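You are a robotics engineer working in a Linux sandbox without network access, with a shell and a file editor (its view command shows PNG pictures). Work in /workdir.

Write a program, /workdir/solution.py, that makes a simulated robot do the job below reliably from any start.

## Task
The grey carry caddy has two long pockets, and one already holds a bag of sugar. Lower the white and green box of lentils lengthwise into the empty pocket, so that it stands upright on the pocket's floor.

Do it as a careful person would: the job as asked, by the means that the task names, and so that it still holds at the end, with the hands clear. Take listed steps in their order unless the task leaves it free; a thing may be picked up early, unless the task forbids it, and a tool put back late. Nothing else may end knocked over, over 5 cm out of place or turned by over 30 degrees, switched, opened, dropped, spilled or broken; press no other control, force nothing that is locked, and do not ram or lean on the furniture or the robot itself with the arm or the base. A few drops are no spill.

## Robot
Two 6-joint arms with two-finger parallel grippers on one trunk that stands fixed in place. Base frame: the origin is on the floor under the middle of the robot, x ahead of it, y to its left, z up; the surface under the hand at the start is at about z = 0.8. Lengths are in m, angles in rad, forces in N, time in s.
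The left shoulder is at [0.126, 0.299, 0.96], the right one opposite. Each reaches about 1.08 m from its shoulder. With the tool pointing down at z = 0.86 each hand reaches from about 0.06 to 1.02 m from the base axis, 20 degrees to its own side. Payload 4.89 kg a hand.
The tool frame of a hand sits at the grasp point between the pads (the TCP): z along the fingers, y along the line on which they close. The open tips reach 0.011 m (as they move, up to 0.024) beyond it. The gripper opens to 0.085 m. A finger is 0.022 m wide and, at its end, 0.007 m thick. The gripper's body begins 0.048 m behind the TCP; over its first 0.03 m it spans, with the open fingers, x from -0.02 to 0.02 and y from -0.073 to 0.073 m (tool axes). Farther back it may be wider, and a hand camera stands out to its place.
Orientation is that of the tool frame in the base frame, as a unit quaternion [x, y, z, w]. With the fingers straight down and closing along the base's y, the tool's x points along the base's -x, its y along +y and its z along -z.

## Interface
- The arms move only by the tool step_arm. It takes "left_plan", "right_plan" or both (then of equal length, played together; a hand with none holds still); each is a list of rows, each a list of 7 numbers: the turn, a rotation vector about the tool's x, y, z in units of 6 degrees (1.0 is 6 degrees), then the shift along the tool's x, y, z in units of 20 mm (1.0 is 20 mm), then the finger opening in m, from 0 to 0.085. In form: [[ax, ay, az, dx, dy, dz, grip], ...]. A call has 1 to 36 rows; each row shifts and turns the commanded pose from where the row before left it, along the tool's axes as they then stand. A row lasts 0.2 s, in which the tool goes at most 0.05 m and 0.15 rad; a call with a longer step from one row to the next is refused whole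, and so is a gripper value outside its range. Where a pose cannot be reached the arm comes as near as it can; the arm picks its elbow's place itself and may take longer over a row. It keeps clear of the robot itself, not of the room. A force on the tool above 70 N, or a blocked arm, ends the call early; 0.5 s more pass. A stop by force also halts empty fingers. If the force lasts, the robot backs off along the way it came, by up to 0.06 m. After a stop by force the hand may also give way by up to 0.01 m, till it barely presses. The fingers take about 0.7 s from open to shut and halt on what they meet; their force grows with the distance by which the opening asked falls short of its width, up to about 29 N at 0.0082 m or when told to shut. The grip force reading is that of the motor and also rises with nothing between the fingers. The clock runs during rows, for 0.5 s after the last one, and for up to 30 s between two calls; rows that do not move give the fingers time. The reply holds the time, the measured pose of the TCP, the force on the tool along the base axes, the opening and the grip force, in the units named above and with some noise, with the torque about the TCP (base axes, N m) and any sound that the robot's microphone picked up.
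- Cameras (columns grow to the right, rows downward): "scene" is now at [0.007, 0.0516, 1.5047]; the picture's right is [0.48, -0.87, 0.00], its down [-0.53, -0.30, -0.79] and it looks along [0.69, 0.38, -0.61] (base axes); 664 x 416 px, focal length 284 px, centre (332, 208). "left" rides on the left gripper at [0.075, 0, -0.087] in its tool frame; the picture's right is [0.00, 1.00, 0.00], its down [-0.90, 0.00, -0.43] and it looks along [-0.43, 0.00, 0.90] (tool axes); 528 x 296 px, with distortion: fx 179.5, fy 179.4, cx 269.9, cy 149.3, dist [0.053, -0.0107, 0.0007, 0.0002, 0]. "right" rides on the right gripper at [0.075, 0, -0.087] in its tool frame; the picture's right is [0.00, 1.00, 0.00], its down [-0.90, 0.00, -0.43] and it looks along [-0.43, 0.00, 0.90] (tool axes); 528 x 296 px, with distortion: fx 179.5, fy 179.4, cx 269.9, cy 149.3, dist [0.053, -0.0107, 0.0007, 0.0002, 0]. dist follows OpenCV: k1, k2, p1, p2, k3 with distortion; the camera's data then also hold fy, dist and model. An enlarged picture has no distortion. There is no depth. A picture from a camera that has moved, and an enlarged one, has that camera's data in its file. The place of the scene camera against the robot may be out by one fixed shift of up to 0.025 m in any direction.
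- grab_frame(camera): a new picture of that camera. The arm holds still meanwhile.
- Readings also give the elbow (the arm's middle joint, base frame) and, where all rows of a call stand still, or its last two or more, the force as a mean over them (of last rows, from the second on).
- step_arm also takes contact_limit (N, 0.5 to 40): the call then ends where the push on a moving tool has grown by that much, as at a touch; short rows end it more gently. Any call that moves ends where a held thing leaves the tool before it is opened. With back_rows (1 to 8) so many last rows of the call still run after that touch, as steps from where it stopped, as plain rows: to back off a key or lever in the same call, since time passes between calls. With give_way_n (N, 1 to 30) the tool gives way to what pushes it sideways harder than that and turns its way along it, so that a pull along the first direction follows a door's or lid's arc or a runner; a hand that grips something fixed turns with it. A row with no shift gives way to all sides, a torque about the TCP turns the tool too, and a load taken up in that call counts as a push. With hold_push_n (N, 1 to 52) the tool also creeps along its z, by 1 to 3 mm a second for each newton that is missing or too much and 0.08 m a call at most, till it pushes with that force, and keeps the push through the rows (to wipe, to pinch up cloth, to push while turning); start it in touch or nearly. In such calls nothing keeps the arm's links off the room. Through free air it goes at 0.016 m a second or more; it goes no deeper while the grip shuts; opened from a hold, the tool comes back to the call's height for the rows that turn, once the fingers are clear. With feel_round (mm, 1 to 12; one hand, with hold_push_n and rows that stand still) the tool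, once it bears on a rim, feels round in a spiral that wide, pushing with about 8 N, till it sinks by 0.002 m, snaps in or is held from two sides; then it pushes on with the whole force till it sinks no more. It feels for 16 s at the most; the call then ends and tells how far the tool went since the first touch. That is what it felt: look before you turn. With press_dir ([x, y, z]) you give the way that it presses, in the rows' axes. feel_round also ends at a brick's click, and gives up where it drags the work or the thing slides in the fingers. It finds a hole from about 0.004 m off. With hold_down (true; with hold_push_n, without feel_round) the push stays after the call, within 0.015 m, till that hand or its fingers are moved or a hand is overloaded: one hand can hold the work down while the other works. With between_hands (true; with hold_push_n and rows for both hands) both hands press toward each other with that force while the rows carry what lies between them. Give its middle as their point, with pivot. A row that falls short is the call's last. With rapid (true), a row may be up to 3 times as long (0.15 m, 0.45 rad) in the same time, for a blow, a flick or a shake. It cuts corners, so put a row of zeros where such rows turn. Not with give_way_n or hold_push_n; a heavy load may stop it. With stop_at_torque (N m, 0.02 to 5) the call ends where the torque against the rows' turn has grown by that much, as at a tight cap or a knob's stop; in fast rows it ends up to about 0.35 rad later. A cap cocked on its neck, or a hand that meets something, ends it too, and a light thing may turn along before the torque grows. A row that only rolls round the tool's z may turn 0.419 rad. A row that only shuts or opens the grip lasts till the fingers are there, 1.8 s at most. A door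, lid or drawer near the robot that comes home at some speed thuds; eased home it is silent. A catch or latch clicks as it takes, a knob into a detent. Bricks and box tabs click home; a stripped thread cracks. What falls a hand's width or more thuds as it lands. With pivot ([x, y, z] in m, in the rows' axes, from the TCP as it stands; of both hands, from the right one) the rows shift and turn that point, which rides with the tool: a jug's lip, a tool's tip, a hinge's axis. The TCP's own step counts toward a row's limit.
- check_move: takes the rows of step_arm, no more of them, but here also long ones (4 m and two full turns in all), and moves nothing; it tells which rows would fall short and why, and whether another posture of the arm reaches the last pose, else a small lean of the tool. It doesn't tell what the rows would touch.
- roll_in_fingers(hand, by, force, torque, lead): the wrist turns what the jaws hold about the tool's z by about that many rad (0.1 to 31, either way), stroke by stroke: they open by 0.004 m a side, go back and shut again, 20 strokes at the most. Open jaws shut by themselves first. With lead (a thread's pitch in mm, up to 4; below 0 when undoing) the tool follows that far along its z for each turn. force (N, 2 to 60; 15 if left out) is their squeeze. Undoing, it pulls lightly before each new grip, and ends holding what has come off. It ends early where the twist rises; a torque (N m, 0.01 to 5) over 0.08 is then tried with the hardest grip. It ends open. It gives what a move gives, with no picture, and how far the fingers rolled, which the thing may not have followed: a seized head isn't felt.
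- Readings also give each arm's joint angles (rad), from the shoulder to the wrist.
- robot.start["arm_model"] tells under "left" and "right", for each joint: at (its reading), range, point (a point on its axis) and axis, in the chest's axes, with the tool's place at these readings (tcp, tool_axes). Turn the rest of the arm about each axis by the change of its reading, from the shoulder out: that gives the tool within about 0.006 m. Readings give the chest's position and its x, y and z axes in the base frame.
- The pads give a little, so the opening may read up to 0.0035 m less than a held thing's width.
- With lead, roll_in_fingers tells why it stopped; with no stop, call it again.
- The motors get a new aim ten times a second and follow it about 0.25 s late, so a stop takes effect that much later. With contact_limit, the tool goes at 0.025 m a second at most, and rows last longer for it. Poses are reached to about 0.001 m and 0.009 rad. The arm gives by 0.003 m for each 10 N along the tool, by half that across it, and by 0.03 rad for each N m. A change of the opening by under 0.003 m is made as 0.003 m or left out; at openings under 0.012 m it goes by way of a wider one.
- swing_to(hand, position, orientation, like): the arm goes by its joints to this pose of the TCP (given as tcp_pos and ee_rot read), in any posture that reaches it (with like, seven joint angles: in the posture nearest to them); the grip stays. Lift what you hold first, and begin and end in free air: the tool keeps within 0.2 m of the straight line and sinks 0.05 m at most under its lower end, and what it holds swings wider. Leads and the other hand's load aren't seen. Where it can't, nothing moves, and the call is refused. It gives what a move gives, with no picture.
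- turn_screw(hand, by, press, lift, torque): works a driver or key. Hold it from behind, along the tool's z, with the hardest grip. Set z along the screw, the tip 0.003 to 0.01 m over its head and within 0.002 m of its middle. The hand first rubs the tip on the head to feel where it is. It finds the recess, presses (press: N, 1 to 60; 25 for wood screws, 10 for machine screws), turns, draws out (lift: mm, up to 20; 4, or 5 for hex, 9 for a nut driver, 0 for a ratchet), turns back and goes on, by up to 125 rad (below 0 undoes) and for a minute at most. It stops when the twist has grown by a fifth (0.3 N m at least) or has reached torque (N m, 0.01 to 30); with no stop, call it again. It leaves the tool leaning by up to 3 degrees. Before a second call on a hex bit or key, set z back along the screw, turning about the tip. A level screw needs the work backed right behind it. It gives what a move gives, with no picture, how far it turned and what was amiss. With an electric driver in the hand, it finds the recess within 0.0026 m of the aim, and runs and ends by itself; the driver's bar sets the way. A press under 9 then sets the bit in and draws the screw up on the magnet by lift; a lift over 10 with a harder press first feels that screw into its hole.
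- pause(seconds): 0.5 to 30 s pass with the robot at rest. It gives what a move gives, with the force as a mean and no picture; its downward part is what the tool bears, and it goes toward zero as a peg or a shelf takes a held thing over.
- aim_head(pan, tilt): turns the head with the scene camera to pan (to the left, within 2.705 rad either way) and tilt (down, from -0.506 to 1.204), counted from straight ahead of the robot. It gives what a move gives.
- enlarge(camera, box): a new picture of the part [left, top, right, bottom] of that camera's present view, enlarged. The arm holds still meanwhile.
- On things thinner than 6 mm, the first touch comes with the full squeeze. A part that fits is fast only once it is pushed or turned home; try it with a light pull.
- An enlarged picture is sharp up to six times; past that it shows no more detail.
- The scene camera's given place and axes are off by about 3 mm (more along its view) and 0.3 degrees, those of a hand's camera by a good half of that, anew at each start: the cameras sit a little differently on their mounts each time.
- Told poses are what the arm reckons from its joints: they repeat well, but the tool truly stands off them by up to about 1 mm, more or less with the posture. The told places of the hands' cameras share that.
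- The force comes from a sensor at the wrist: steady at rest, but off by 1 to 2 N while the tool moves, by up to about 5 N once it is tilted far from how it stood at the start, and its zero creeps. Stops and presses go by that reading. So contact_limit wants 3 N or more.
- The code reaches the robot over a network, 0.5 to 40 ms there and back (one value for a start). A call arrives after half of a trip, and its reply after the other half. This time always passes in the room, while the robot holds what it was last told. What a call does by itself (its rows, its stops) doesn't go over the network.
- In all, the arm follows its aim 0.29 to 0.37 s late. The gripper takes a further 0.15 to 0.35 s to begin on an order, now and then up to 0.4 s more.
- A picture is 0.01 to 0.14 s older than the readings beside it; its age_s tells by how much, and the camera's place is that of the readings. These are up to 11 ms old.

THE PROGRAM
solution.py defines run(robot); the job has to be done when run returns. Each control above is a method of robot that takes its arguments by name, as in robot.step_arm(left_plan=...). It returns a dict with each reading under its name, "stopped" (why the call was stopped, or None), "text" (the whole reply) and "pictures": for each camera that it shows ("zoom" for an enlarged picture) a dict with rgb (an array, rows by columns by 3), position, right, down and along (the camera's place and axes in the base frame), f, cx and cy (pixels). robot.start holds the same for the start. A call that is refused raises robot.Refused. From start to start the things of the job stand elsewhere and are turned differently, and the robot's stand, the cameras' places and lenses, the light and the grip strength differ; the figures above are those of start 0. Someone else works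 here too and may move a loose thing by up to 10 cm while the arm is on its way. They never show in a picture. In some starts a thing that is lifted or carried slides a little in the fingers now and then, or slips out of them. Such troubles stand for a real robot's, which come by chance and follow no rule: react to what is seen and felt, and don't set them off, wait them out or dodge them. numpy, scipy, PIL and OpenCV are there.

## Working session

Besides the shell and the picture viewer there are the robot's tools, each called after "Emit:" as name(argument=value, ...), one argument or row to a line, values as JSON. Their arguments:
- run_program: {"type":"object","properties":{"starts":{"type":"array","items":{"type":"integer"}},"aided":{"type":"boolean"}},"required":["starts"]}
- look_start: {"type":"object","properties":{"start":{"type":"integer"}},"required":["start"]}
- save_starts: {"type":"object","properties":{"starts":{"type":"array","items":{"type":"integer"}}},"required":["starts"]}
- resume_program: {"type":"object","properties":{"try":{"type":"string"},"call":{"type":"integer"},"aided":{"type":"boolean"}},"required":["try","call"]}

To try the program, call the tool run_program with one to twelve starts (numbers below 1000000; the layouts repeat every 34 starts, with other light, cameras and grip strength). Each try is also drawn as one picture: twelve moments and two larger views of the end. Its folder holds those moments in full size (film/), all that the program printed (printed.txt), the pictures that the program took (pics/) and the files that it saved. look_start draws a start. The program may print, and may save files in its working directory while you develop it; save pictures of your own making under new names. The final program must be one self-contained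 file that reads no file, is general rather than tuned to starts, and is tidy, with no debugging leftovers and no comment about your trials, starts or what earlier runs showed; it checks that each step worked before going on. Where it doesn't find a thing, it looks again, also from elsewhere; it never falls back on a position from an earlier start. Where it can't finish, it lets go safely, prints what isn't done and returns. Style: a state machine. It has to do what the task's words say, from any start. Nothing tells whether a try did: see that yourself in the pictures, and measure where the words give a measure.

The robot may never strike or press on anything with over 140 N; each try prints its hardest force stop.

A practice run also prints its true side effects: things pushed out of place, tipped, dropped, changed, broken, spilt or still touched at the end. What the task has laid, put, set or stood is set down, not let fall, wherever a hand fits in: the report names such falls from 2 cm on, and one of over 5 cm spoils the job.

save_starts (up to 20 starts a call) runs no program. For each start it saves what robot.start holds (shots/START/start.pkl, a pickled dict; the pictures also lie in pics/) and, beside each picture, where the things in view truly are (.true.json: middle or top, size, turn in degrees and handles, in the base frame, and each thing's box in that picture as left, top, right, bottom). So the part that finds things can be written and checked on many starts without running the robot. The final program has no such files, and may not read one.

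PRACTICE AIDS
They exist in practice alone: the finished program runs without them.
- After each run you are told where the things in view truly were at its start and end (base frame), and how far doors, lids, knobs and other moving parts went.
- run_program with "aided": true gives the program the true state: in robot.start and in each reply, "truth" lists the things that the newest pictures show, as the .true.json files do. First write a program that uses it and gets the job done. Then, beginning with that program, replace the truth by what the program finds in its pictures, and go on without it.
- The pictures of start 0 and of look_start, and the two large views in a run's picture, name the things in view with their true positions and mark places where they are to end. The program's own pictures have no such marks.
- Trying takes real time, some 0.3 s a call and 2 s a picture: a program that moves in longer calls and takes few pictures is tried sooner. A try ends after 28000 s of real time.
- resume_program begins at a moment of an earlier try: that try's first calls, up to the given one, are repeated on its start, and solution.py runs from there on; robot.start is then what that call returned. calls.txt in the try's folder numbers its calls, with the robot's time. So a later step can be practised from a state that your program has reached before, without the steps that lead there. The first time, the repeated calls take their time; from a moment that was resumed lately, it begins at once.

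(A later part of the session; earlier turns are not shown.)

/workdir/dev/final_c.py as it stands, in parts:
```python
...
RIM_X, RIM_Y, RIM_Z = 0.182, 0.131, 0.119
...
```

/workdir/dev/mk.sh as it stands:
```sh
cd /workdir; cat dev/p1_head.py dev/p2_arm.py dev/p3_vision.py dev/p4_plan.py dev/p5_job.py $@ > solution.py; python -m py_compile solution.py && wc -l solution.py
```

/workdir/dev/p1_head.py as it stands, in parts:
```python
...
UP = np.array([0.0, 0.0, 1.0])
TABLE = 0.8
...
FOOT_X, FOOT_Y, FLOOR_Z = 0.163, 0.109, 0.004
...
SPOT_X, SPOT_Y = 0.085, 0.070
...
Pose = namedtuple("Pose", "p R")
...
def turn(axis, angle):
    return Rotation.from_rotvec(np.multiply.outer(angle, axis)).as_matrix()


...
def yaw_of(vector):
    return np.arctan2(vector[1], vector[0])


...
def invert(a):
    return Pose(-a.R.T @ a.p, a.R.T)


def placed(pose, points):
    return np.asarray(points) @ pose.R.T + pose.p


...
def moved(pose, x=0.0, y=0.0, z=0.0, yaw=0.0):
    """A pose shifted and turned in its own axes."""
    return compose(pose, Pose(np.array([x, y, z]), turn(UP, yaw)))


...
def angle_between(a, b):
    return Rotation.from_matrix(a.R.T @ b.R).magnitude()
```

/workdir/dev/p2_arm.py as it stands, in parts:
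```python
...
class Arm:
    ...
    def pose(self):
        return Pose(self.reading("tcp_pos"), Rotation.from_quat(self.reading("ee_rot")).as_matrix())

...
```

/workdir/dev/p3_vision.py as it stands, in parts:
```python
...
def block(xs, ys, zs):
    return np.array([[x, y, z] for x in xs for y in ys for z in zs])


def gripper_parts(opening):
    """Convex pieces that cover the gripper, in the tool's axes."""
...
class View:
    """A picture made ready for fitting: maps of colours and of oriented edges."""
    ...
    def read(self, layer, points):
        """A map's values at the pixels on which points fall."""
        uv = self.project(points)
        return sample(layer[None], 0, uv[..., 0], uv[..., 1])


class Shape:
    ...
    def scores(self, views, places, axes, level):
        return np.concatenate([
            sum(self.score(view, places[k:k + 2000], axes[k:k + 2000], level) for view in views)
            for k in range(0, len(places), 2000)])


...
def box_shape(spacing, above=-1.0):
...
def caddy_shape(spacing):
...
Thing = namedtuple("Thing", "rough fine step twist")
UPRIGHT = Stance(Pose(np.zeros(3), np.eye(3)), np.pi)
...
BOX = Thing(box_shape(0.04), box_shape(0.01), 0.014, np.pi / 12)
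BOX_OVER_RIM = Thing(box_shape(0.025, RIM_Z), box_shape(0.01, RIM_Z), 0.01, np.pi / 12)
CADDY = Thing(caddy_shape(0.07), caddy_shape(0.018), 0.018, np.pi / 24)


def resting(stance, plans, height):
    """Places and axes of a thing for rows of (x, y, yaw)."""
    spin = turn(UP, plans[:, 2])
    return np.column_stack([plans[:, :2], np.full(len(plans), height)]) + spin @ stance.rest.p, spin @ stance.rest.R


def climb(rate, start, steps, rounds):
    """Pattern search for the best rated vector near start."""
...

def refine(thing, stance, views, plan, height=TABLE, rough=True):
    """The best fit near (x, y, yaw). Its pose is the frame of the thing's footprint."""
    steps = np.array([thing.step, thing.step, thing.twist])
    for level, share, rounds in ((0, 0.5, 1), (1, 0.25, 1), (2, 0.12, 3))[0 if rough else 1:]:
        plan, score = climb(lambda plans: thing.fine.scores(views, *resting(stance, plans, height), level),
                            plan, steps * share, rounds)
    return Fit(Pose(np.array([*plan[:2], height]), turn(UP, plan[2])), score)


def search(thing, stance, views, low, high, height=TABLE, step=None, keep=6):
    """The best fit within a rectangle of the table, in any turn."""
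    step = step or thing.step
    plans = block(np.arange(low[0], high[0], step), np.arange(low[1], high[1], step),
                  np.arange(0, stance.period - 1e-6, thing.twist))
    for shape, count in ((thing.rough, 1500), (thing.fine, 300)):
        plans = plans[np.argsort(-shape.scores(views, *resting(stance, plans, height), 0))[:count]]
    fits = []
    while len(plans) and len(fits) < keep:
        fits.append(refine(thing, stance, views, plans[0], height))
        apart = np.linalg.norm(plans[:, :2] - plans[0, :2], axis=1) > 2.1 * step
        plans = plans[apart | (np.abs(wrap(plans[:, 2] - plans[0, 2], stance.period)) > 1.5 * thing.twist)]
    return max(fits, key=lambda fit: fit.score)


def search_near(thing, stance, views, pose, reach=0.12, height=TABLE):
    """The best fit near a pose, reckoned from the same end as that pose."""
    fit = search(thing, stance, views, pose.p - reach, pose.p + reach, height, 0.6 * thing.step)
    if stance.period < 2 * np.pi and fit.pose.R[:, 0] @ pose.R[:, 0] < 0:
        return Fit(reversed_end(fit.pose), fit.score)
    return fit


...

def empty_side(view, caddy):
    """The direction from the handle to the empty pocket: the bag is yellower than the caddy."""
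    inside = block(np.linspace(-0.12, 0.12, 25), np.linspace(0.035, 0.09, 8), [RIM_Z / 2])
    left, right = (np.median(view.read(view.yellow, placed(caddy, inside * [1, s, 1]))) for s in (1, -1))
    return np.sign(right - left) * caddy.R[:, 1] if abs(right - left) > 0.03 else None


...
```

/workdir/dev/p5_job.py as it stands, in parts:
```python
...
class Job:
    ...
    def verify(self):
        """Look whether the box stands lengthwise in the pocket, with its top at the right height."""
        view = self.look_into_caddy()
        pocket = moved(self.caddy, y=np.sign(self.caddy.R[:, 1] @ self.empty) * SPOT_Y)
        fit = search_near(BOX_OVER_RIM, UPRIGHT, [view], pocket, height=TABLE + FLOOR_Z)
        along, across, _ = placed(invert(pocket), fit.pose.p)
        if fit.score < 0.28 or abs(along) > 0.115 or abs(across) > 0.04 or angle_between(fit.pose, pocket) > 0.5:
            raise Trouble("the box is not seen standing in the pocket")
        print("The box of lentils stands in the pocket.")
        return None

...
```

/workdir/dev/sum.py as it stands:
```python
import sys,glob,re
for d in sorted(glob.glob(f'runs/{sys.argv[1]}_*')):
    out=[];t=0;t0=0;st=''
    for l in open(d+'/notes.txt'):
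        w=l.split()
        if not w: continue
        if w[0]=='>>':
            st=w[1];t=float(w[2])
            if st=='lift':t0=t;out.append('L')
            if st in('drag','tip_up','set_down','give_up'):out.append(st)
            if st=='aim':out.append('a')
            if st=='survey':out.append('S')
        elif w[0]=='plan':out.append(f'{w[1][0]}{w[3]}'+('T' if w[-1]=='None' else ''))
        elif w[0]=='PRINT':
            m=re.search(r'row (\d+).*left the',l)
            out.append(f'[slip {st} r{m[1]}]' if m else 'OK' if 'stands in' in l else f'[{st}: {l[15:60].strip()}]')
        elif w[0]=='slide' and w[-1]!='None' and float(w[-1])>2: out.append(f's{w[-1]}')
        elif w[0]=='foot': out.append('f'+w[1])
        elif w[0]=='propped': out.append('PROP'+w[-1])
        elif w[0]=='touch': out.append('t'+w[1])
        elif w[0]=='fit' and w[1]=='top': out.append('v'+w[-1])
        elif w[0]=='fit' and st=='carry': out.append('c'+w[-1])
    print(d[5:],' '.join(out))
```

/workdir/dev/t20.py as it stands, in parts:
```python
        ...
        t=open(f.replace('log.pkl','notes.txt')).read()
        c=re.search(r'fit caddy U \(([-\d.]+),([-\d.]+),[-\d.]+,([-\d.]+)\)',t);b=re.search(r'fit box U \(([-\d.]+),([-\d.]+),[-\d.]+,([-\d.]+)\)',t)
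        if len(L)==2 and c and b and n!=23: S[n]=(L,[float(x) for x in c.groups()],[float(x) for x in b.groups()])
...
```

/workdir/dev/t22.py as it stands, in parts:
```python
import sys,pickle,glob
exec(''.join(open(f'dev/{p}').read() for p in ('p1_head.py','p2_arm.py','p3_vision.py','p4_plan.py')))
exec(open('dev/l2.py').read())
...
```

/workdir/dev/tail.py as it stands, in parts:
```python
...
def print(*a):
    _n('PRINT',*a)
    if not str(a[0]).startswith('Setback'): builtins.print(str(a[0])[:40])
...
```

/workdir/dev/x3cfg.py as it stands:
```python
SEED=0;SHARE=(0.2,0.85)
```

Emit:
run_program(
  starts=[1020,1061,1096,1132,1171,1208,1246,1281,1320,1359,1385,1406],
)

```text
start 1020: the program ran to its end; ended at 62 s after 33 calls; force stops 0; side effects: none; picture: runs/040_start1020/film.png
truly, at the start (base frame, m): lentils box middle [0.404, 0.346, 0.885], turned 99.0 degrees; tumbler middle [0.68, -0.065, 0.846], turned -90.0 degrees; cereal bowl middle [0.73, 0.08, 0.834], turned -90.0 degrees; bag of sugar middle [0.432, 0.7, 0.873], turned -90.0 degrees; kitchen timer dial middle [0.81, -0.07, 0.848], turned to 0.0 degrees (shut 0.0, open 355.0); carry caddy middle [0.49, 0.7, 0.905], turned -90.0 degrees; kitchen timer middle [0.81, -0.07, 0.817], turned -90.0 degrees; lid middle [0.93, 0.05, 0.859], turned 0.0 degrees; sponge middle [0.65, 0.47, 0.816]; food box middle [0.93, 0.05, 0.83], turned 0.0 degrees; trivet middle [0.735, 0.34, 0.809], turned -90.0 degrees
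truly, at the end (base frame, m): lentils box middle [0.561, 0.613, 0.889], turned 89.0 degrees; sponge middle [0.65, 0.47, 0.816]
truly, parts that move: kitchen timer dial turns from 0 (shut) to 355 (open) degrees: 0 at the start, 0 to 0 on the way, 0 at the end; cutlery drawer slides from 0 (shut) to 330 (open) mm: 0 at the start, 0 to 0 on the way, 0 at the end; small plate knob turns from 0 (shut) to -250 (open) degrees: -0 at the start, -0 to -0 on the way, -0 at the end
The box of lentils stands in the pocket.

start 1061: the program ran to its end; ended at 65 s after 35 calls; force stops 0; side effects: none; picture: runs/040_start1061/film.png
truly, at the start (base frame, m): lentils box middle [0.544, -0.093, 0.885], turned 139.0 degrees; cereal bowl middle [0.644, -0.459, 0.834], turned -135.0 degrees; bag of sugar middle [0.871, 0.19, 0.873], turned -135.0 degrees; trivet middle [0.831, -0.279, 0.809], turned -135.0 degrees; tumbler middle [0.506, -0.527, 0.846], turned -135.0 degrees; carry caddy middle [0.912, 0.149, 0.905], turned -135.0 degrees; sponge middle [0.863, -0.127, 0.816]; cutlery drawer middle [0.715, -0.149, 0.685], slid to 0.0 (shut 0.0, open 0.33); kitchen timer dial middle [0.594, -0.622, 0.848], turned to 0.0 degrees (shut 0.0, open 355.0)
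truly, at the end (base frame, m): lentils box middle [0.901, 0.039, 0.889], turned -135.0 degrees; sponge middle [0.863, -0.127, 0.816]
truly, parts that move: cutlery drawer slides from 0 (shut) to 330 (open) mm: 0 at the start, 0 to 0 on the way, 0 at the end; kitchen timer dial turns from 0 (shut) to 355 (open) degrees: 0 at the start, 0 to 0 on the way, 0 at the end; small plate knob turns from 0 (shut) to -250 (open) degrees: -0 at the start, -0 to -0 on the way, -0 at the end
The box of lentils stands in the pocket.

start 1096: the program ran to its end; ended at 179 s after 96 calls; force stops 0; side effects: none; picture: runs/040_start1096/film.png
truly, at the start (base frame, m): lentils box middle [0.455, -0.081, 0.885], turned -42.0 degrees; bag of sugar middle [0.835, 0.225, 0.873], turned -135.0 degrees; cereal bowl middle [0.608, -0.424, 0.834], turned -135.0 degrees; trivet middle [0.795, -0.244, 0.809], turned -135.0 degrees; carry caddy middle [0.877, 0.184, 0.905], turned -135.0 degrees; tumbler middle [0.47, -0.491, 0.846], turned -135.0 degrees; sponge middle [0.827, -0.092, 0.816]
truly, at the end (base frame, m): lentils box middle [0.87, 0.075, 0.889], turned 46.0 degrees; sponge middle [0.827, -0.092, 0.816]
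truly, parts that move: cutlery drawer slides from 0 (shut) to 330 (open) mm: 0 at the start, 0 to 0 on the way, 0 at the end; small plate knob turns from 0 (shut) to -250 (open) degrees: -0 at the start, -0 to -0 on the way, -0 at the end
Setback: the box has slid too far in the fingers.
Setback: stopped in row 3 (left hand): the held thing left the tool; the commanded pose is now the measured one.
Setback: stopped in row 1 (left hand): the held thing left the tool; the commanded pose is now the measured one.
Setback: the box has slid too far in the fingers.
Setback: stopped in row 9 (left hand): the held thing left the tool; the commanded pose is now the measured one.
The box of lentils stands in the pocket.

start 1132: the program ran to its end; ended at 83 s after 40 calls; force stops 0; side effects: none; picture: runs/040_start1132/film.png
truly, at the start (base frame, m): lentils box middle [0.359, -0.291, 0.885], turned 48.0 degrees; bag of sugar middle [0.835, 0.155, 0.873], turned -135.0 degrees; carry caddy middle [0.877, 0.113, 0.905], turned -135.0 degrees; cereal bowl middle [0.608, -0.495, 0.834], turned -135.0 degrees; tumbler middle [0.47, -0.562, 0.846], turned -135.0 degrees; trivet middle [0.795, -0.315, 0.809], turned -135.0 degrees
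truly, at the end (base frame, m): lentils box middle [0.865, 0.004, 0.889], turned -135.0 degrees; sponge middle [0.827, -0.163, 0.816]
truly, parts that move: cutlery drawer slides from 0 (shut) to 330 (open) mm: 0 at the start, 0 to 0 on the way, 0 at the end; kitchen timer dial turns from 0 (shut) to 355 (open) degrees: 0 at the start, 0 to 0 on the way, 0 at the end; small plate knob turns from 0 (shut) to -250 (open) degrees: -0 at the start, -0 to -0 on the way, -0 at the end
Setback: the box is not seen standing in the pocket.
The box of lentils stands in the pocket.

start 1171: the program ran to its end; ended at 234 s after 125 calls; force stops 0; side effects: none; picture: runs/040_start1171/film.png
truly, at the start (base frame, m): lentils box middle [0.394, 0.117, 0.885], turned 136.0 degrees; tumbler middle [0.68, -0.065, 0.846], turned -90.0 degrees; cereal bowl middle [0.73, 0.08, 0.834], turned -90.0 degrees; bag of sugar middle [0.432, 0.7, 0.873], turned -90.0 degrees; carry caddy middle [0.49, 0.7, 0.905], turned -90.0 degrees; kitchen timer dial middle [0.81, -0.07, 0.848], turned to 0.0 degrees (shut 0.0, open 355.0); kitchen timer middle [0.81, -0.07, 0.817], turned -90.0 degrees; sponge middle [0.65, 0.47, 0.816]; trivet middle [0.735, 0.34, 0.809], turned -90.0 degrees; lid middle [0.93, 0.05, 0.859], turned 0.0 degrees; food box middle [0.93, 0.05, 0.83], turned 0.0 degrees
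truly, at the end (base frame, m): lentils box middle [0.564, 0.605, 0.889], turned 93.0 degrees; sponge middle [0.65, 0.47, 0.816]
truly, parts that move: kitchen timer dial turns from 0 (shut) to 355 (open) degrees: 0 at the start, 0 to 0 on the way, 0 at the end; cutlery drawer slides from 0 (shut) to 330 (open) mm: 0 at the start, 0 to 0 on the way, 0 at the end; small plate knob turns from 0 (shut) to -250 (open) degrees: -0 at the start, -0 to -0 on the way, -0 at the end
Setback: the box has slid too far in the fingers.
Setback: the box has slid too far in the fingers.
Setback: stopped in row 9 (left hand): the held thing left the tool; the commanded pose is now the measured one.
Setback: the box has slid too far in the fingers.
Setback: the box slipped from the fingers.
The box of lentils stands in the pocket.

start 1208: the program ran to its end; ended at 86 s after 37 calls; force stops 0; side effects: none; picture: runs/040_start1208/film.png
truly, at the start (base frame, m): lentils box middle [0.41, -0.209, 0.885], turned -143.0 degrees; caddy top [0.918, 0.072, 0.804], turned -135.0 degrees; bag of sugar middle [0.835, 0.155, 0.873], turned -135.0 degrees; cereal bowl middle [0.608, -0.495, 0.834], turned -135.0 degrees; trivet middle [0.795, -0.315, 0.809], turned -135.0 degrees; carry caddy middle [0.877, 0.113, 0.905], turned -135.0 degrees; tumbler middle [0.47, -0.562, 0.846], turned -135.0 degrees; lid middle [0.728, -0.658, 0.859], turned -45.0 degrees; sponge middle [0.827, -0.163, 0.816]; kitchen timer dial middle [0.559, -0.658, 0.848], turned to 0.0 degrees (shut 0.0, open 355.0); food box middle [0.728, -0.658, 0.83], turned -45.0 degrees; kitchen timer middle [0.559, -0.658, 0.817], turned -135.0 degrees; pasta bowl middle [0.94, -0.502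, 0.822], turned -135.0 degrees
truly, at the end (base frame, m): lentils box middle [0.867, -0.001, 0.889], turned 45.0 degrees; sponge middle [0.827, -0.163, 0.816]
truly, parts that move: kitchen timer dial turns from 0 (shut) to 355 (open) degrees: 0 at the start, 0 to 0 on the way, 0 at the end; cutlery drawer slides from 0 (shut) to 330 (open) mm: 0 at the start, 0 to 0 on the way, 0 at the end; small plate knob turns from 0 (shut) to -250 (open) degrees: -0 at the start, -0 to -0 on the way, -0 at the end
The box of lentils stands in the pocket.

start 1246: the program ran to its end; ended at 62 s after 33 calls; force stops 0; side effects: none; picture: runs/040_start1246/film.png
truly, at the start (base frame, m): lentils box middle [0.533, -0.072, 0.885], turned -173.0 degrees; cereal bowl middle [0.608, -0.495, 0.834], turned -135.0 degrees; trivet middle [0.796, -0.315, 0.809], turned -135.0 degrees; bag of sugar middle [0.835, 0.155, 0.873], turned -135.0 degrees; sponge middle [0.827, -0.162, 0.816]; tumbler middle [0.47, -0.562, 0.846], turned -135.0 degrees; cutlery drawer middle [0.679, -0.184, 0.685], slid to 0.0 (shut 0.0, open 0.33); carry caddy middle [0.877, 0.113, 0.905], turned -135.0 degrees; kitchen timer dial middle [0.559, -0.658, 0.848], turned to 0.0 degrees (shut 0.0, open 355.0); lid middle [0.728, -0.657, 0.859], turned -45.0 degrees; kitchen timer middle [0.559, -0.658, 0.817], turned -135.0 degrees
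truly, at the end (base frame, m): lentils box middle [0.864, -0.001, 0.889], turned -136.0 degrees; sponge middle [0.827, -0.162, 0.816]
truly, parts that move: cutlery drawer slides from 0 (shut) to 330 (open) mm: 0 at the start, 0 to 0 on the way, 0 at the end; kitchen timer dial turns from 0 (shut) to 355 (open) degrees: 0 at the start, 0 to 0 on the way, 0 at the end; small plate knob turns from 0 (shut) to -250 (open) degrees: -0 at the start, -0 to -0 on the way, -0 at the end
The box of lentils stands in the pocket.

start 1281: the program ran to its end; ended at 149 s after 67 calls; force stops 0; side effects: none; picture: runs/040_start1281/film.png
truly, at the start (base frame, m): lentils box middle [0.444, -0.182, 0.824], turned -46.0 degrees; cereal bowl middle [0.608, -0.424, 0.834], turned -135.0 degrees; tumbler middle [0.47, -0.491, 0.846], turned -135.0 degrees; bag of sugar middle [0.835, 0.225, 0.873], turned -135.0 degrees; kitchen timer dial middle [0.559, -0.587, 0.848], turned to 0.0 degrees (shut 0.0, open 355.0); carry caddy middle [0.877, 0.184, 0.905], turned -135.0 degrees; kitchen timer middle [0.559, -0.587, 0.817], turned -135.0 degrees; trivet middle [0.796, -0.244, 0.809], turned -135.0 degrees
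truly, at the end (base frame, m): lentils box middle [0.868, 0.072, 0.889], turned 45.0 degrees; sponge middle [0.827, -0.092, 0.816]
truly, parts that move: kitchen timer dial turns from 0 (shut) to 355 (open) degrees: 0 at the start, 0 to 0 on the way, 0 at the end; cutlery drawer slides from 0 (shut) to 330 (open) mm: 0 at the start, 0 to 0 on the way, 0 at the end; small plate knob turns from 0 (shut) to -250 (open) degrees: -0 at the start, -0 to -0 on the way, -0 at the end
The box of lentils stands in the pocket.

start 1320: the program ran to its end; ended at 142 s after 71 calls; force stops 0; side effects: none; picture: runs/040_start1320/film.png
truly, at the start (base frame, m): lentils box middle [0.378, 0.363, 0.885], turned 156.0 degrees; bag of sugar middle [0.432, 0.7, 0.873], turned -90.0 degrees; carry caddy middle [0.49, 0.7, 0.905], turned -90.0 degrees; sponge middle [0.65, 0.47, 0.816]; tumbler middle [0.68, -0.065, 0.846], turned -90.0 degrees; cereal bowl middle [0.73, 0.08, 0.834], turned -90.0 degrees; cutlery drawer middle [0.561, 0.35, 0.685], slid to 0.0 (shut 0.0, open 0.33); trivet middle [0.735, 0.34, 0.809], turned -90.0 degrees; kitchen timer dial middle [0.81, -0.07, 0.848], turned to 0.0 degrees (shut 0.0, open 355.0)
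truly, at the end (base frame, m): lentils box middle [0.559, 0.614, 0.889], turned 90.0 degrees; sponge middle [0.65, 0.47, 0.816]
truly, parts that move: cutlery drawer slides from 0 (shut) to 330 (open) mm: 0 at the start, 0 to 0 on the way, 0 at the end; kitchen timer dial turns from 0 (shut) to 355 (open) degrees: 0 at the start, 0 to 0 on the way, 0 at the end; small plate knob turns from 0 (shut) to -250 (open) degrees: -0 at the start, -0 to -0 on the way, -0 at the end
Setback: stopped in row 5 (left hand): the held thing left the tool; the commanded pose is now the measured one.
Setback: stopped in row 17 (left hand): the held thing left the tool; the commanded pose is now the measured one.
The box of lentils stands in the pocket.

start 1359: the program ran to its end; ended at 62 s after 33 calls; force stops 0; side effects: none; picture: runs/040_start1359/film.png
truly, at the start (base frame, m): lentils box middle [0.547, -0.05, 0.885], turned 15.0 degrees; bag of sugar middle [0.871, 0.19, 0.873], turned -135.0 degrees; carry caddy middle [0.912, 0.148, 0.905], turned -135.0 degrees; cereal bowl middle [0.643, -0.46, 0.834], turned -135.0 degrees; tumbler middle [0.506, -0.527, 0.846], turned -135.0 degrees; trivet middle [0.831, -0.279, 0.809], turned -135.0 degrees
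truly, at the end (base frame, m): lentils box middle [0.902, 0.032, 0.889], turned 44.0 degrees; sponge middle [0.863, -0.127, 0.816]
truly, parts that move: cutlery drawer slides from 0 (shut) to 330 (open) mm: 0 at the start, 0 to 0 on the way, 0 at the end; small plate knob turns from 0 (shut) to -250 (open) degrees: -0 at the start, -0 to -0 on the way, -0 at the end
The box of lentils stands in the pocket.

start 1385: the program ran to its end; ended at 63 s after 33 calls; force stops 0; side effects: none; picture: runs/040_start1385/film.png
truly, at the start (base frame, m): lentils box middle [0.525, 0.03, 0.885], turned -133.0 degrees; tumbler middle [0.68, -0.065, 0.846], turned -90.0 degrees; bag of sugar middle [0.431, 0.7, 0.873], turned -90.0 degrees; cereal bowl middle [0.73, 0.08, 0.834], turned -90.0 degrees; carry caddy middle [0.49, 0.7, 0.905], turned -90.0 degrees; sponge middle [0.65, 0.47, 0.816]; kitchen timer dial middle [0.81, -0.07, 0.848], turned to 0.0 degrees (shut 0.0, open 355.0); kitchen timer middle [0.81, -0.07, 0.817], turned -90.0 degrees; lid middle [0.93, 0.05, 0.859], turned 0.0 degrees; trivet middle [0.735, 0.34, 0.809], turned -90.0 degrees; cutlery drawer middle [0.561, 0.35, 0.685], slid to 0.0 (shut 0.0, open 0.33); food box middle [0.93, 0.05, 0.83], turned 0.0 degrees
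truly, at the end (base frame, m): lentils box middle [0.56, 0.611, 0.889], turned -90.0 degrees; sponge middle [0.65, 0.47, 0.816]
truly, parts that move: kitchen timer dial turns from 0 (shut) to 355 (open) degrees: 0 at the start, 0 to 0 on the way, 0 at the end; cutlery drawer slides from 0 (shut) to 330 (open) mm: 0 at the start, 0 to 0 on the way, 0 at the end; small plate knob turns from 0 (shut) to -250 (open) degrees: -0 at the start, -0 to -0 on the way, -0 at the end
The box of lentils stands in the pocket.

start 1406: the program ran to its end; ended at 61 s after 33 calls; force stops 0; side effects: none; picture: runs/040_start1406/film.png
truly, at the start (base frame, m): lentils box middle [0.711, 0.048, 0.885], turned -1.0 degrees; bag of sugar middle [0.871, 0.261, 0.873], turned -135.0 degrees; cereal bowl middle [0.644, -0.389, 0.834], turned -135.0 degrees; trivet middle [0.831, -0.208, 0.809], turned -135.0 degrees; sponge middle [0.863, -0.056, 0.816]
truly, at the end (base frame, m): lentils box middle [0.896, 0.109, 0.889], turned 46.0 degrees; sponge middle [0.863, -0.056, 0.816]
truly, parts that move: cutlery drawer slides from 0 (shut) to 330 (open) mm: 0 at the start, 0 to 0 on the way, 0 at the end; small plate knob turns from 0 (shut) to -250 (open) degrees: -0 at the start, -0 to -0 on the way, -0 at the end
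The box of lentils stands in the pocket.
```

```bash
cd /workdir; grep -l "slipped from the fingers" runs/*/printed.txt runs/*/notes.txt | tr '\n' ' '; echo; tail -22 runs/040_start1171/calls.txt | tr '\n' ';'; echo; ls runs/040_start1132/pics | grep png | tr '\n' ' '; for b in 0{1,2,3}{0..9}; do ls -d runs/${b}_*/notes.txt >/dev/null 2>&1 && python dev/sum.py $b 2>/dev/null; done | grep -oE " v[0-9.]+ OK" | sort | uniq -c | tr '\n' ' '; python - <<'E'
import glob,cv2,numpy as np
f=sorted(glob.glob('runs/040_start1132/pics/*.png'))
a=[cv2.imread(x) for x in (f[-4],f[-1])];print(f[-4:])
cv2.imwrite('pics/a.png',np.hstack(a))
E
```

```text
runs/011_start4/printed.txt runs/016_start144/printed.txt runs/040_start1171/printed.txt runs/011_start4/notes.txt runs/016_start144/notes.txt runs/024_start6/notes.txt runs/027_start160/notes.txt runs/038_start210/notes.txt 
104 190.3 s grab_frame;105 191.8 s step_arm;106 193.1 s step_arm;107 195.6 s step_arm;108 195.6 s grab_frame;109 200.2 s step_arm;110 200.2 s grab_frame;111 203.8 s step_arm;112 203.8 s grab_frame;113 205.5 s step_arm;114 210.3 s step_arm;115 211.4 s pause;116 212.5 s pause;117 214.2 s step_arm;118 216.3 s step_arm;119 219.8 s step_arm;120 223.2 s step_arm;121 223.2 s grab_frame;122 223.3 s grab_frame;123 230.1 s step_arm;124 233.6 s step_arm;125 233.6 s grab_frame;
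000_left.png 000_right.png 000_scene.png 006_left.png 007_right.png 011_right.png 014_right.png 016_right.png 020_right.png 025_right.png 028_right.png 030_right.png 041_right.png 045_left.png 046_right.png 050_right.png       1  v0.29 OK       2  v0.3 OK       6  v0.31 OK       4  v0.32 OK       6  v0.33 OK       3  v0.34 OK      11  v0.35 OK       6  v0.36 OK       9  v0.37 OK       6  v0.38 OK       8  v0.39 OK       6  v0.4 OK       4  v0.41 OK       4  v0.42 OK       6  v0.43 OK       3  v0.44 OK       7  v0.45 OK       8  v0.46 OK       7  v0.47 OK       3  v0.48 OK       2  v0.49 OK       2  v0.5 OK       1  v0.51 OK ['runs/040_start1132/pics/041_right.png', 'runs/040_start1132/pics/045_left.png', 'runs/040_start1132/pics/046_right.png', 'runs/040_start1132/pics/050_right.png']
```

View /workdir/pics/a.png

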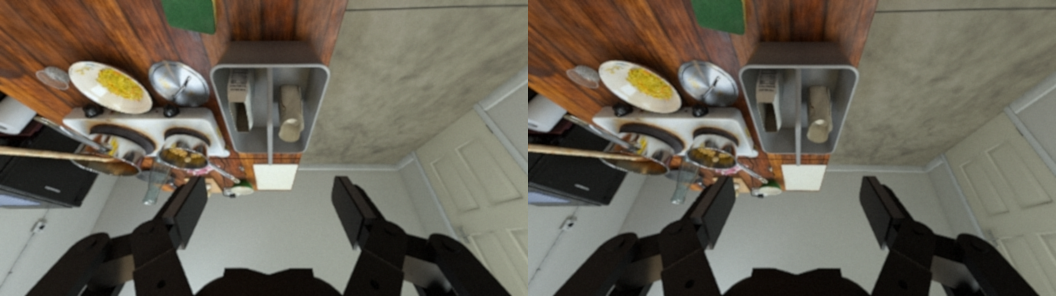

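```bash
cd /workdir; export OMP_NUM_THREADS=1; cat > dev/t23.py <<'E'
import sys,pickle,glob,os,re,json
exec(''.join(open(f'dev/{p}').read() for p in ('p1_head.py','p2_arm.py','p3_vision.py','p4_plan.py')))
def V(l):
    tcp=Pose(*l['tcp']);return View(l['pic'],[placed(tcp,p) for p in gripper_parts(l['opening'])])
if not os.path.exists('dev/ver.pkl'):
    D=[]
    for f in sorted(glob.glob('runs/0[23]*/log.pkl')):
        if int(f[5:8]) not in (27,29,35,36,37,38): continue
        t=open(f.replace('log.pkl','notes.txt')).read()
        if 'stands in the pocket' not in t: continue
        L=pickle.load(open(f,'rb'));a=[l for l in L if l['tag']=='inspect'][0];b=L[-1]
        cs=re.findall(r'fit caddy U \(([-\d.]+),([-\d.]+),[-\d.]+,([-\d.]+)\)',t)
        P=[Pose(np.array([float(c[0]),float(c[1]),TABLE]),turn(UP,np.radians(float(c[2])))) for c in (cs[1],cs[-1])]
        e=empty_side(V(a),P[0])
        D.append((f[5:-8],a,b,P,e))
    pickle.dump(D,open('dev/ver.pkl','wb'))
if len(sys.argv)>1: exec(open(sys.argv[1]).read())
R=[]
for name,a,b,P,e in pickle.load(open('dev/ver.pkl','rb')):
    row=[]
    for l,c in zip((a,b),P):
        pocket=moved(c,y=np.sign(c.R[:,1]@e)*SPOT_Y)
        fit=search_near(BOX_OVER_RIM,UPRIGHT,[V(l)],pocket,height=TABLE+FLOOR_Z)
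        al,ac,_=placed(invert(pocket),fit.pose.p)
        ok=not(abs(al)>0.115 or abs(ac)>0.04 or angle_between(fit.pose,pocket)>0.5)
        row+=[fit.score,ok]
    R.append(row)
R=np.array(R);print(len(R));print('empty, any pose',np.sort(R[:,0])[-8:].round(2),'empty, in pocket',np.sort(R[R[:,1]>0,0])[-8:].round(2),int(R[:,1].sum()))
print('full',np.sort(R[:,2])[:8].round(2),'pose ok',int(R[:,3].sum()))
E
time python dev/t23.py
```

```text
53
empty, any pose [0.25 0.25 0.25 0.25 0.26 0.26 0.26 0.27] empty, in pocket [] 0
full [0.29 0.3  0.31 0.31 0.32 0.32 0.32 0.32] pose ok 53
real	0m16.981s
user	0m15.791s
sys	0m0.966s
```

```bash
cd /workdir; export OMP_NUM_THREADS=1; cat > dev/t24.py <<'E'
import sys,pickle,glob,os,re,json
exec(''.join(open(f'dev/{p}').read() for p in ('p1_head.py','p2_arm.py','p3_vision.py','p4_plan.py')))
def V(l):
    tcp=Pose(*l['tcp']);return View(l['pic'],[placed(tcp,p) for p in gripper_parts(l['opening'])])
def best(view,pocket,height=TABLE+FLOOR_Z):
    g=block(np.linspace(-0.11,0.11,45),np.linspace(-0.03,0.03,13),np.linspace(-0.4,0.4,9))
    plans=np.column_stack([placed(pocket,g*[1,1,0])[:,:2],g[:,2]+yaw_of(pocket.R[:,0])])
    sc=BOX_OVER_RIM.fine.scores([view],*resting(UPRIGHT,plans,height),1)
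    return refine(BOX_OVER_RIM,UPRIGHT,[view],plans[sc.argmax()],height,rough=False)
R=[]
for name,a,b,P,e in pickle.load(open('dev/ver.pkl','rb')):
    row=[]
    for l,c in zip((a,b),P):
        pocket=moved(c,y=np.sign(c.R[:,1]@e)*SPOT_Y);row+=[best(V(l),pocket).score]
    R.append(row)
R=np.array(R);print('empty',np.sort(R[:,0])[-10:].round(2));print('full',np.sort(R[:,1])[:10].round(2))
from PIL import Image
for n in ('011','041','050'):
    f=f'runs/040_start1132/pics/{n}_right';d=json.load(open(f+'.json'));d['rgb']=np.array(Image.open(f+'.png').convert('RGB'))
    if 'f' not in d: print(list(d));break
    v=View(d);c=search_near(CADDY,UPRIGHT,[v],Pose(np.array([.877,.113,TABLE]),turn(UP,np.pi/4))).pose
    pocket=moved(c,y=-SPOT_Y);print(n,round(best(v,pocket).score,3),round(search_near(BOX_OVER_RIM,UPRIGHT,[v],pocket,height=TABLE+FLOOR_Z).score,3))
E
python dev/t24.py
```

```text
empty [0.1  0.11 0.12 0.12 0.17 0.22 0.22 0.24 0.25 0.26]
full [0.29 0.3  0.31 0.31 0.32 0.32 0.32 0.32 0.33 0.33]
011 0.076 0.239
041 0.29 0.29
050 0.296 0.296
```

```bash
cd /workdir; export OMP_NUM_THREADS=1; for b in 032 033 034; do python dev/sum.py $b | cut -c1-200; done; grep -h "fit top" runs/03[234]*/notes.txt | sort | uniq -c | sort -k6 | awk '{print $NF}' | tr '\n' ' '; cat > dev/t25.py <<'E'
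import sys,pickle,glob,os,re,json
exec(''.join(open(f'dev/{p}').read() for p in ('p1_head.py','p2_arm.py','p3_vision.py','p4_plan.py')))
def V(l):
    tcp=Pose(*l['tcp']);return View(l['pic'],[placed(tcp,p) for p in gripper_parts(l['opening'])])
def best(view,pocket):
    fits=[search_near(BOX_OVER_RIM,UPRIGHT,[view],moved(pocket,x),0.03,TABLE+FLOOR_Z) for x in np.linspace(-0.1,0.1,5)]
    return max([f.score for f in fits if np.all(np.abs(placed(invert(pocket),f.pose.p)[:2])<(0.115,0.03)) and angle_between(f.pose,pocket)<0.5],default=0)
R=[]
for name,a,b,P,e in pickle.load(open('dev/ver.pkl','rb')):
    row=[]
    for l,c in zip((a,b),P):
        pocket=moved(c,y=np.sign(c.R[:,1]@e)*SPOT_Y);row+=[best(V(l),pocket)]
    R.append(row)
R=np.array(R);print('empty',np.sort(R[:,0])[-10:].round(2));print('full',np.sort(R[:,1])[:10].round(2))
for f in sorted(glob.glob('runs/03[234]*/log.pkl')):
    t=open(f.replace('log.pkl','notes.txt')).read();L=pickle.load(open(f,'rb'))
    a=[l for l in L if l['tag']=='inspect'][0];Vs=[l for l in L if l['tag']=='verify']
    cs=re.findall(r'fit caddy U \(([-\d.]+),([-\d.]+),[-\d.]+,([-\d.]+)\)',t);c=cs[1];c=Pose(np.array([float(c[0]),float(c[1]),TABLE]),turn(UP,np.radians(float(c[2]))))
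    e=empty_side(V(a),c);pocket=moved(c,y=np.sign(c.R[:,1]@e)*SPOT_Y)
    for l in Vs[:2]:
        b=l['truth'].get('lentils box');print(f[5:-8],b and (b['centre'],b['tilt']),round(best(V(l),pocket),2))
E
time python dev/t25.py
```

```text
032_start178 
033_start178 
034_start227 
empty [0. 0. 0. 0. 0. 0. 0. 0. 0. 0.]
full [0.29 0.3  0.31 0.31 0.32 0.32 0.32 0.32 0.33 0.33]
real	0m27.670s
user	0m26.618s
sys	0m0.736s
```

```bash
cd /workdir; export OMP_NUM_THREADS=1; cat dev/x7.py; cat > dev/t26.py <<'E'
import sys,pickle,glob,os,re,json,time
exec(''.join(open(f'dev/{p}').read() for p in ('p1_head.py','p2_arm.py','p3_vision.py','p4_plan.py')))
def V(l):
    tcp=Pose(*l['tcp']);return View(l['pic'],[placed(tcp,p) for p in gripper_parts(l['opening'])])
def best(view,pocket):
    plans = block(np.linspace(-0.11, 0.11, 89), np.linspace(-0.025, 0.025, 21), np.linspace(-0.3, 0.3, 13))
    places, axes = resting(UPRIGHT, plans, FLOOR_Z)
    return BOX_OVER_RIM.fine.scores([view], placed(pocket, places), pocket.R @ axes, 2).max()
R=[];t0=time.time()
for name,a,b,P,e in pickle.load(open('dev/ver.pkl','rb')):
    row=[]
    for l,c in zip((a,b),P):
        pocket=moved(c,y=np.sign(c.R[:,1]@e)*SPOT_Y);row+=[best(V(l),pocket)]
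    R.append(row)
R=np.array(R);print('empty',np.sort(R[:,0])[-10:].round(2));print('full',np.sort(R[:,1])[:10].round(2),(time.time()-t0)/len(R)/2)
for f in sorted(glob.glob('runs/04[1-9]*/log.pkl')):
    t=open(f.replace('log.pkl','notes.txt')).read();L=pickle.load(open(f,'rb'))
    a=[l for l in L if l['tag']=='inspect'][0];Vs=[l for l in L if l['tag']=='verify']
    cs=re.findall(r'fit caddy U \(([-\d.]+),([-\d.]+),[-\d.]+,([-\d.]+)\)',t);c=cs[-1];c=Pose(np.array([float(c[0]),float(c[1]),TABLE]),turn(UP,np.radians(float(c[2]))))
    e=empty_side(V(a),c);pocket=moved(c,y=np.sign(c.R[:,1]@e)*SPOT_Y)
    for l in Vs[:1]:
        b=l['truth'].get('lentils box');print(f[5:-8],b and (b['centre'],b['tilt']),round(best(V(l),pocket),2))
E
python dev/t26.py
```

```text
# ---- dev harness: let the box fall on its way over the rim
_lower=Job.lower;_done=[]
def _l(self):
    if _done: return _lower(self)
    _done.append(1)
    rng=np.random.default_rng(int(abs(self.caddy.p[0]*1e5+self.footprint.p[1]*1e5))+SEED)
    s=rng.uniform(*SHARE)
    _,over,spot=way_in(self.plan.caddy,self.empty)
    self.arm.move(between(self.arm.pose,compose(over,self.hold),[s])[0],step=.02)
    self.arm.set_grip(.06);self.arm.call('pause',seconds=1.0);self.arm.view()
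    t=[t for t in self.arm.readings['truth'] if t['name']=='lentils box']
    if t: _n('foot',f"share={s:.2f},at={placed(invert(self.plan.caddy),t[0]['centre']).round(3).tolist()},tilt={t[0]['tilt']}".replace(' ',''))
    raise Trouble('dropped')
Job.lower=_l
MOST_SETBACKS=5
empty [0.08 0.08 0.08 0.09 0.09 0.09 0.1  0.1  0.1  0.11]
full [0.27 0.3  0.3  0.31 0.31 0.31 0.31 0.32 0.32 0.32] 0.20231123465412068
```

```bash
cd /workdir; python - <<'E'
import sys; sys.path.insert(0,'dev'); from sub import sub
sub('dev/p3_vision.py',
('''BOX_OVER_RIM = Thing(box_shape(0.025, RIM_Z), box_shape(0.01, RIM_Z), 0.01, np.pi / 12)
''',''),
('''CADDY = Thing(caddy_shape(0.07), caddy_shape(0.018), 0.018, np.pi / 24)
''','''CADDY = Thing(caddy_shape(0.07), caddy_shape(0.018), 0.018, np.pi / 24)
BOX_OVER_RIM = box_shape(0.01, RIM_Z)
'''),
('def resting(stance, plans, height):','def resting(stance, plans, height=TABLE):'),
('def refine(thing, stance, views, plan, height=TABLE, rough=True):','def refine(thing, stance, views, plan, rough=True):'),
('''        plan, score = climb(lambda plans: thing.fine.scores(views, *resting(stance, plans, height), level),
''','''        plan, score = climb(lambda plans: thing.fine.scores(views, *resting(stance, plans), level),
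'''),
('np.array([*plan[:2], height])','np.array([*plan[:2], TABLE])'),
('def search(thing, stance, views, low, high, height=TABLE, step=None, keep=6):','def search(thing, stance, views, low, high, step=None, keep=6):'),
('*resting(stance, plans, height), 0)','*resting(stance, plans), 0)'),
('refine(thing, stance, views, plans[0], height)','refine(thing, stance, views, plans[0])'),
('def search_near(thing, stance, views, pose, reach=0.12, height=TABLE):','def search_near(thing, stance, views, pose, reach=0.12):'),
('pose.p + reach, height, 0.6 * thing.step)','pose.p + reach, 0.6 * thing.step)'),
('''def empty_side(view, caddy):''','''def stands_in(view, pocket):
    """Whether a view shows the box's top where it is when the box stands lengthwise on a pocket's floor."""
    plans = block(np.linspace(-0.11, 0.11, 89), np.linspace(-0.03, 0.03, 25), np.linspace(-0.4, 0.4, 17))
    places, axes = resting(UPRIGHT, plans, FLOOR_Z)
    return BOX_OVER_RIM.scores([view], placed(pocket, places), pocket.R @ axes, 2).max() > 0.22


def empty_side(view, caddy):'''))
sub('dev/p5_job.py',
('''        """Look whether the box stands lengthwise in the pocket, with its top at the right height."""
''','''        """Look whether the box stands in the pocket."""
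'''),
('''        pocket = moved(self.caddy, y=np.sign(self.caddy.R[:, 1] @ self.empty) * SPOT_Y)
        fit = search_near(BOX_OVER_RIM, UPRIGHT, [view], pocket, height=TABLE + FLOOR_Z)
        along, across, _ = placed(invert(pocket), fit.pose.p)
        if fit.score < 0.28 or abs(along) > 0.115 or abs(across) > 0.04 or angle_between(fit.pose, pocket) > 0.5:
''','''        if not stands_in(view, moved(self.caddy, y=np.sign(self.caddy.R[:, 1] @ self.empty) * SPOT_Y)):
'''))
s=open('dev/t26.py').read().replace('BOX_OVER_RIM.fine','BOX_OVER_RIM').replace('np.linspace(-0.025, 0.025, 21), np.linspace(-0.3, 0.3, 13)','np.linspace(-0.03, 0.03, 25), np.linspace(-0.4, 0.4, 17)');open('dev/t26.py','w').write(s)
E
grep -n "height" dev/p3_vision.py | cut -c1-110; echo "SEED=1;SHARE=(0.48,0.66)" > dev/x3cfg.py; echo "MOST_SETBACKS=1" > dev/x7b.py; sh dev/mk.sh dev/tail.py dev/x3cfg.py dev/x7.py dev/x7b.py
```

```text
16:    _, height, width = maps.shape
17:    u, v = np.clip(u, 0, width - 1.001), np.clip(v, 0, height - 1.001)
20:    flat, at = maps.ravel(), (layer * height + row) * width + col
131:        """The edges of an open-topped body, from its outlines at rising heights."""
243:def resting(stance, plans, height=TABLE):
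246:    return np.column_stack([plans[:, :2], np.full(len(plans), height)]) + spin @ stance.rest.p, spin @ sta
1295 solution.py
```

Emit:
run_program(
  starts=[199,204,205,216],
  aided=true,
)

```text
start 199: the program ran to its end; ended at 66 s after 36 calls; force stops 0; side effects: lentil box tipped; lentil box was dropped, not set down; picture: runs/041_start199/film.png
truly, at the start (base frame, m): lentils box middle [0.682, -0.102, 0.885], turned -133.0 degrees; cereal bowl middle [0.679, -0.424, 0.834], turned -135.0 degrees; tumbler middle [0.541, -0.491, 0.846], turned -135.0 degrees; trivet middle [0.866, -0.244, 0.809], turned -135.0 degrees; cutlery drawer middle [0.75, -0.114, 0.685], slid to 0.0 (shut 0.0, open 0.33); bag of sugar middle [0.906, 0.225, 0.873], turned -135.0 degrees; sponge middle [0.898, -0.092, 0.816]
truly, at the end (base frame, m): lentils box middle [0.989, 0.105, 0.861], turned 129.0 degrees; caddy top [0.989, 0.142, 0.804], turned -135.0 degrees; sponge middle [0.898, -0.092, 0.816]
truly, parts that move: cutlery drawer slides from 0 (shut) to 330 (open) mm: 0 at the start, 0 to 0 on the way, 0 at the end; kitchen timer dial turns from 0 (shut) to 355 (open) degrees: 0 at the start, 0 to 0 on the way, 0 at the end; small plate knob turns from 0 (shut) to -250 (open) degrees: -0 at the start, -0 to -0 on the way, -0 at the end
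Not done: the box of lentils is not stan

start 204: the program ran to its end; ended at 67 s after 35 calls; force stops 0; side effects: lentil box tipped; lentil box was dropped, not set down; picture: runs/041_start204/film.png
truly, at the start (base frame, m): lentils box middle [0.404, 0.346, 0.885], turned 99.0 degrees; bag of sugar middle [0.432, 0.7, 0.873], turned -90.0 degrees; carry caddy middle [0.49, 0.7, 0.905], turned -90.0 degrees; tumbler middle [0.68, -0.065, 0.846], turned -90.0 degrees; cereal bowl middle [0.73, 0.08, 0.834], turned -90.0 degrees; kitchen timer dial middle [0.81, -0.07, 0.848], turned to 0.0 degrees (shut 0.0, open 355.0); kitchen timer middle [0.81, -0.07, 0.817], turned -90.0 degrees; sponge middle [0.65, 0.47, 0.816]; broad wooden spoon middle [0.739, 0.78, 0.973], turned -117.0 degrees; lid middle [0.93, 0.05, 0.859], turned 0.0 degrees; steel pan lid middle [0.76, 0.668, 0.817], turned -90.0 degrees
truly, at the end (base frame, m): lentils box middle [0.567, 0.645, 0.861], turned -1.0 degrees; caddy top [0.549, 0.7, 0.804], turned -90.0 degrees; sponge middle [0.65, 0.47, 0.816]
truly, parts that move: kitchen timer dial turns from 0 (shut) to 355 (open) degrees: 0 at the start, 0 to 0 on the way, 0 at the end; cutlery drawer slides from 0 (shut) to 330 (open) mm: 0 at the start, 0 to 0 on the way, 0 at the end; small plate knob turns from 0 (shut) to -250 (open) degrees: -0 at the start, -0 to -0 on the way, -0 at the end
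The box of lentils stands in the pocket.

start 205: the program ran to its end; ended at 65 s after 35 calls; force stops 0; side effects: lentil box tipped; lentil box was dropped, not set down; picture: runs/041_start205/film.png
truly, at the start (base frame, m): lentils box middle [0.578, -0.189, 0.885], turned 36.0 degrees; cereal bowl middle [0.643, -0.46, 0.834], turned -135.0 degrees; trivet middle [0.831, -0.279, 0.809], turned -135.0 degrees; lid middle [0.764, -0.622, 0.859], turned -45.0 degrees; tumbler middle [0.506, -0.527, 0.846], turned -135.0 degrees; bag of sugar middle [0.871, 0.19, 0.873], turned -135.0 degrees; kitchen timer dial middle [0.594, -0.622, 0.848], turned to 0.0 degrees (shut 0.0, open 355.0); food box middle [0.764, -0.622, 0.83], turned -45.0 degrees; kitchen timer middle [0.594, -0.622, 0.817], turned -135.0 degrees; pasta bowl middle [0.976, -0.467, 0.822], turned -135.0 degrees; carry caddy middle [0.912, 0.148, 0.905], turned -135.0 degrees; sponge middle [0.863, -0.127, 0.816]; serving spoon middle [0.877, -0.587, 0.811], turned -45.0 degrees; cutlery drawer middle [0.715, -0.149, 0.685], slid to 0.0 (shut 0.0, open 0.33); spoon rest middle [0.732, -0.753, 0.814], turned -45.0 degrees
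truly, at the end (base frame, m): lentils box middle [0.938, 0.056, 0.861], turned -49.0 degrees; caddy top [0.954, 0.107, 0.804], turned -135.0 degrees; sponge middle [0.863, -0.127, 0.816]
truly, parts that move: kitchen timer dial turns from 0 (shut) to 355 (open) degrees: 0 at the start, 0 to 0 on the way, 0 at the end; cutlery drawer slides from 0 (shut) to 330 (open) mm: 0 at the start, 0 to 0 on the way, 0 at the end; small plate knob turns from 0 (shut) to -250 (open) degrees: -0 at the start, -0 to -0 on the way, -0 at the end
Not done: the box of lentils is not stan

start 216: the program ran to its end; ended at 65 s after 35 calls; force stops 0; side effects: lentil box tipped; lentil box was dropped, not set down; picture: runs/041_start216/film.png
truly, at the start (base frame, m): lentils box middle [0.711, 0.047, 0.885], turned -1.0 degrees; cereal bowl middle [0.643, -0.389, 0.834], turned -135.0 degrees; trivet middle [0.831, -0.209, 0.809], turned -135.0 degrees; tumbler middle [0.506, -0.456, 0.846], turned -135.0 degrees; bag of sugar middle [0.871, 0.261, 0.873], turned -135.0 degrees; sponge middle [0.863, -0.057, 0.816]
truly, at the end (base frame, m): lentils box middle [0.947, 0.132, 0.861], turned -51.0 degrees; caddy top [0.954, 0.178, 0.804], turned -135.0 degrees; sponge middle [0.863, -0.057, 0.816]
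truly, parts that move: cutlery drawer slides from 0 (shut) to 330 (open) mm: 0 at the start, 0 to 0 on the way, 0 at the end; small plate knob turns from 0 (shut) to -250 (open) degrees: -0 at the start, -0 to -0 on the way, -0 at the end
The box of lentils stands in the pocket.
```

```bash
cd /workdir; export OMP_NUM_THREADS=1; python dev/sum.py 041; python dev/t26.py
```

```text
041_start199 S r50 a L c0.42 fshare=0.58,at=[-0.025,-0.086,0.061],tilt=90 [carry: dropped.] S r50 [verify: the box is not seen standing in the pocket.] give_up [give_up: the box of lentils is not standing in the ca]
041_start204 S l50 a L s3.4 c0.41 fshare=0.58,at=[-0.056,-0.073,0.061],tilt=90 [carry: dropped.] S l50 OK
041_start205 S r50 a L c0.39 fshare=0.56,at=[-0.045,-0.081,0.061],tilt=90 [carry: dropped.] S r50 [verify: the box is not seen standing in the pocket.] give_up [give_up: the box of lentils is not standing in the ca]
041_start216 S l50 a L c0.4 fshare=0.61,at=[-0.036,-0.083,0.061],tilt=90 [carry: dropped.] S l50 OK
empty [0.08 0.08 0.08 0.09 0.09 0.09 0.1  0.1  0.1  0.11]
full [0.27 0.3  0.3  0.31 0.31 0.31 0.31 0.32 0.32 0.32] 0.24781252753059818
041_start199 ([0.989, 0.105, 0.861], 90) 0.22
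041_start204 ([0.567, 0.645, 0.861], 90) 0.23
041_start205 ([0.938, 0.056, 0.861], 90) 0.22
041_start216 ([0.947, 0.132, 0.861], 90) 0.25
```

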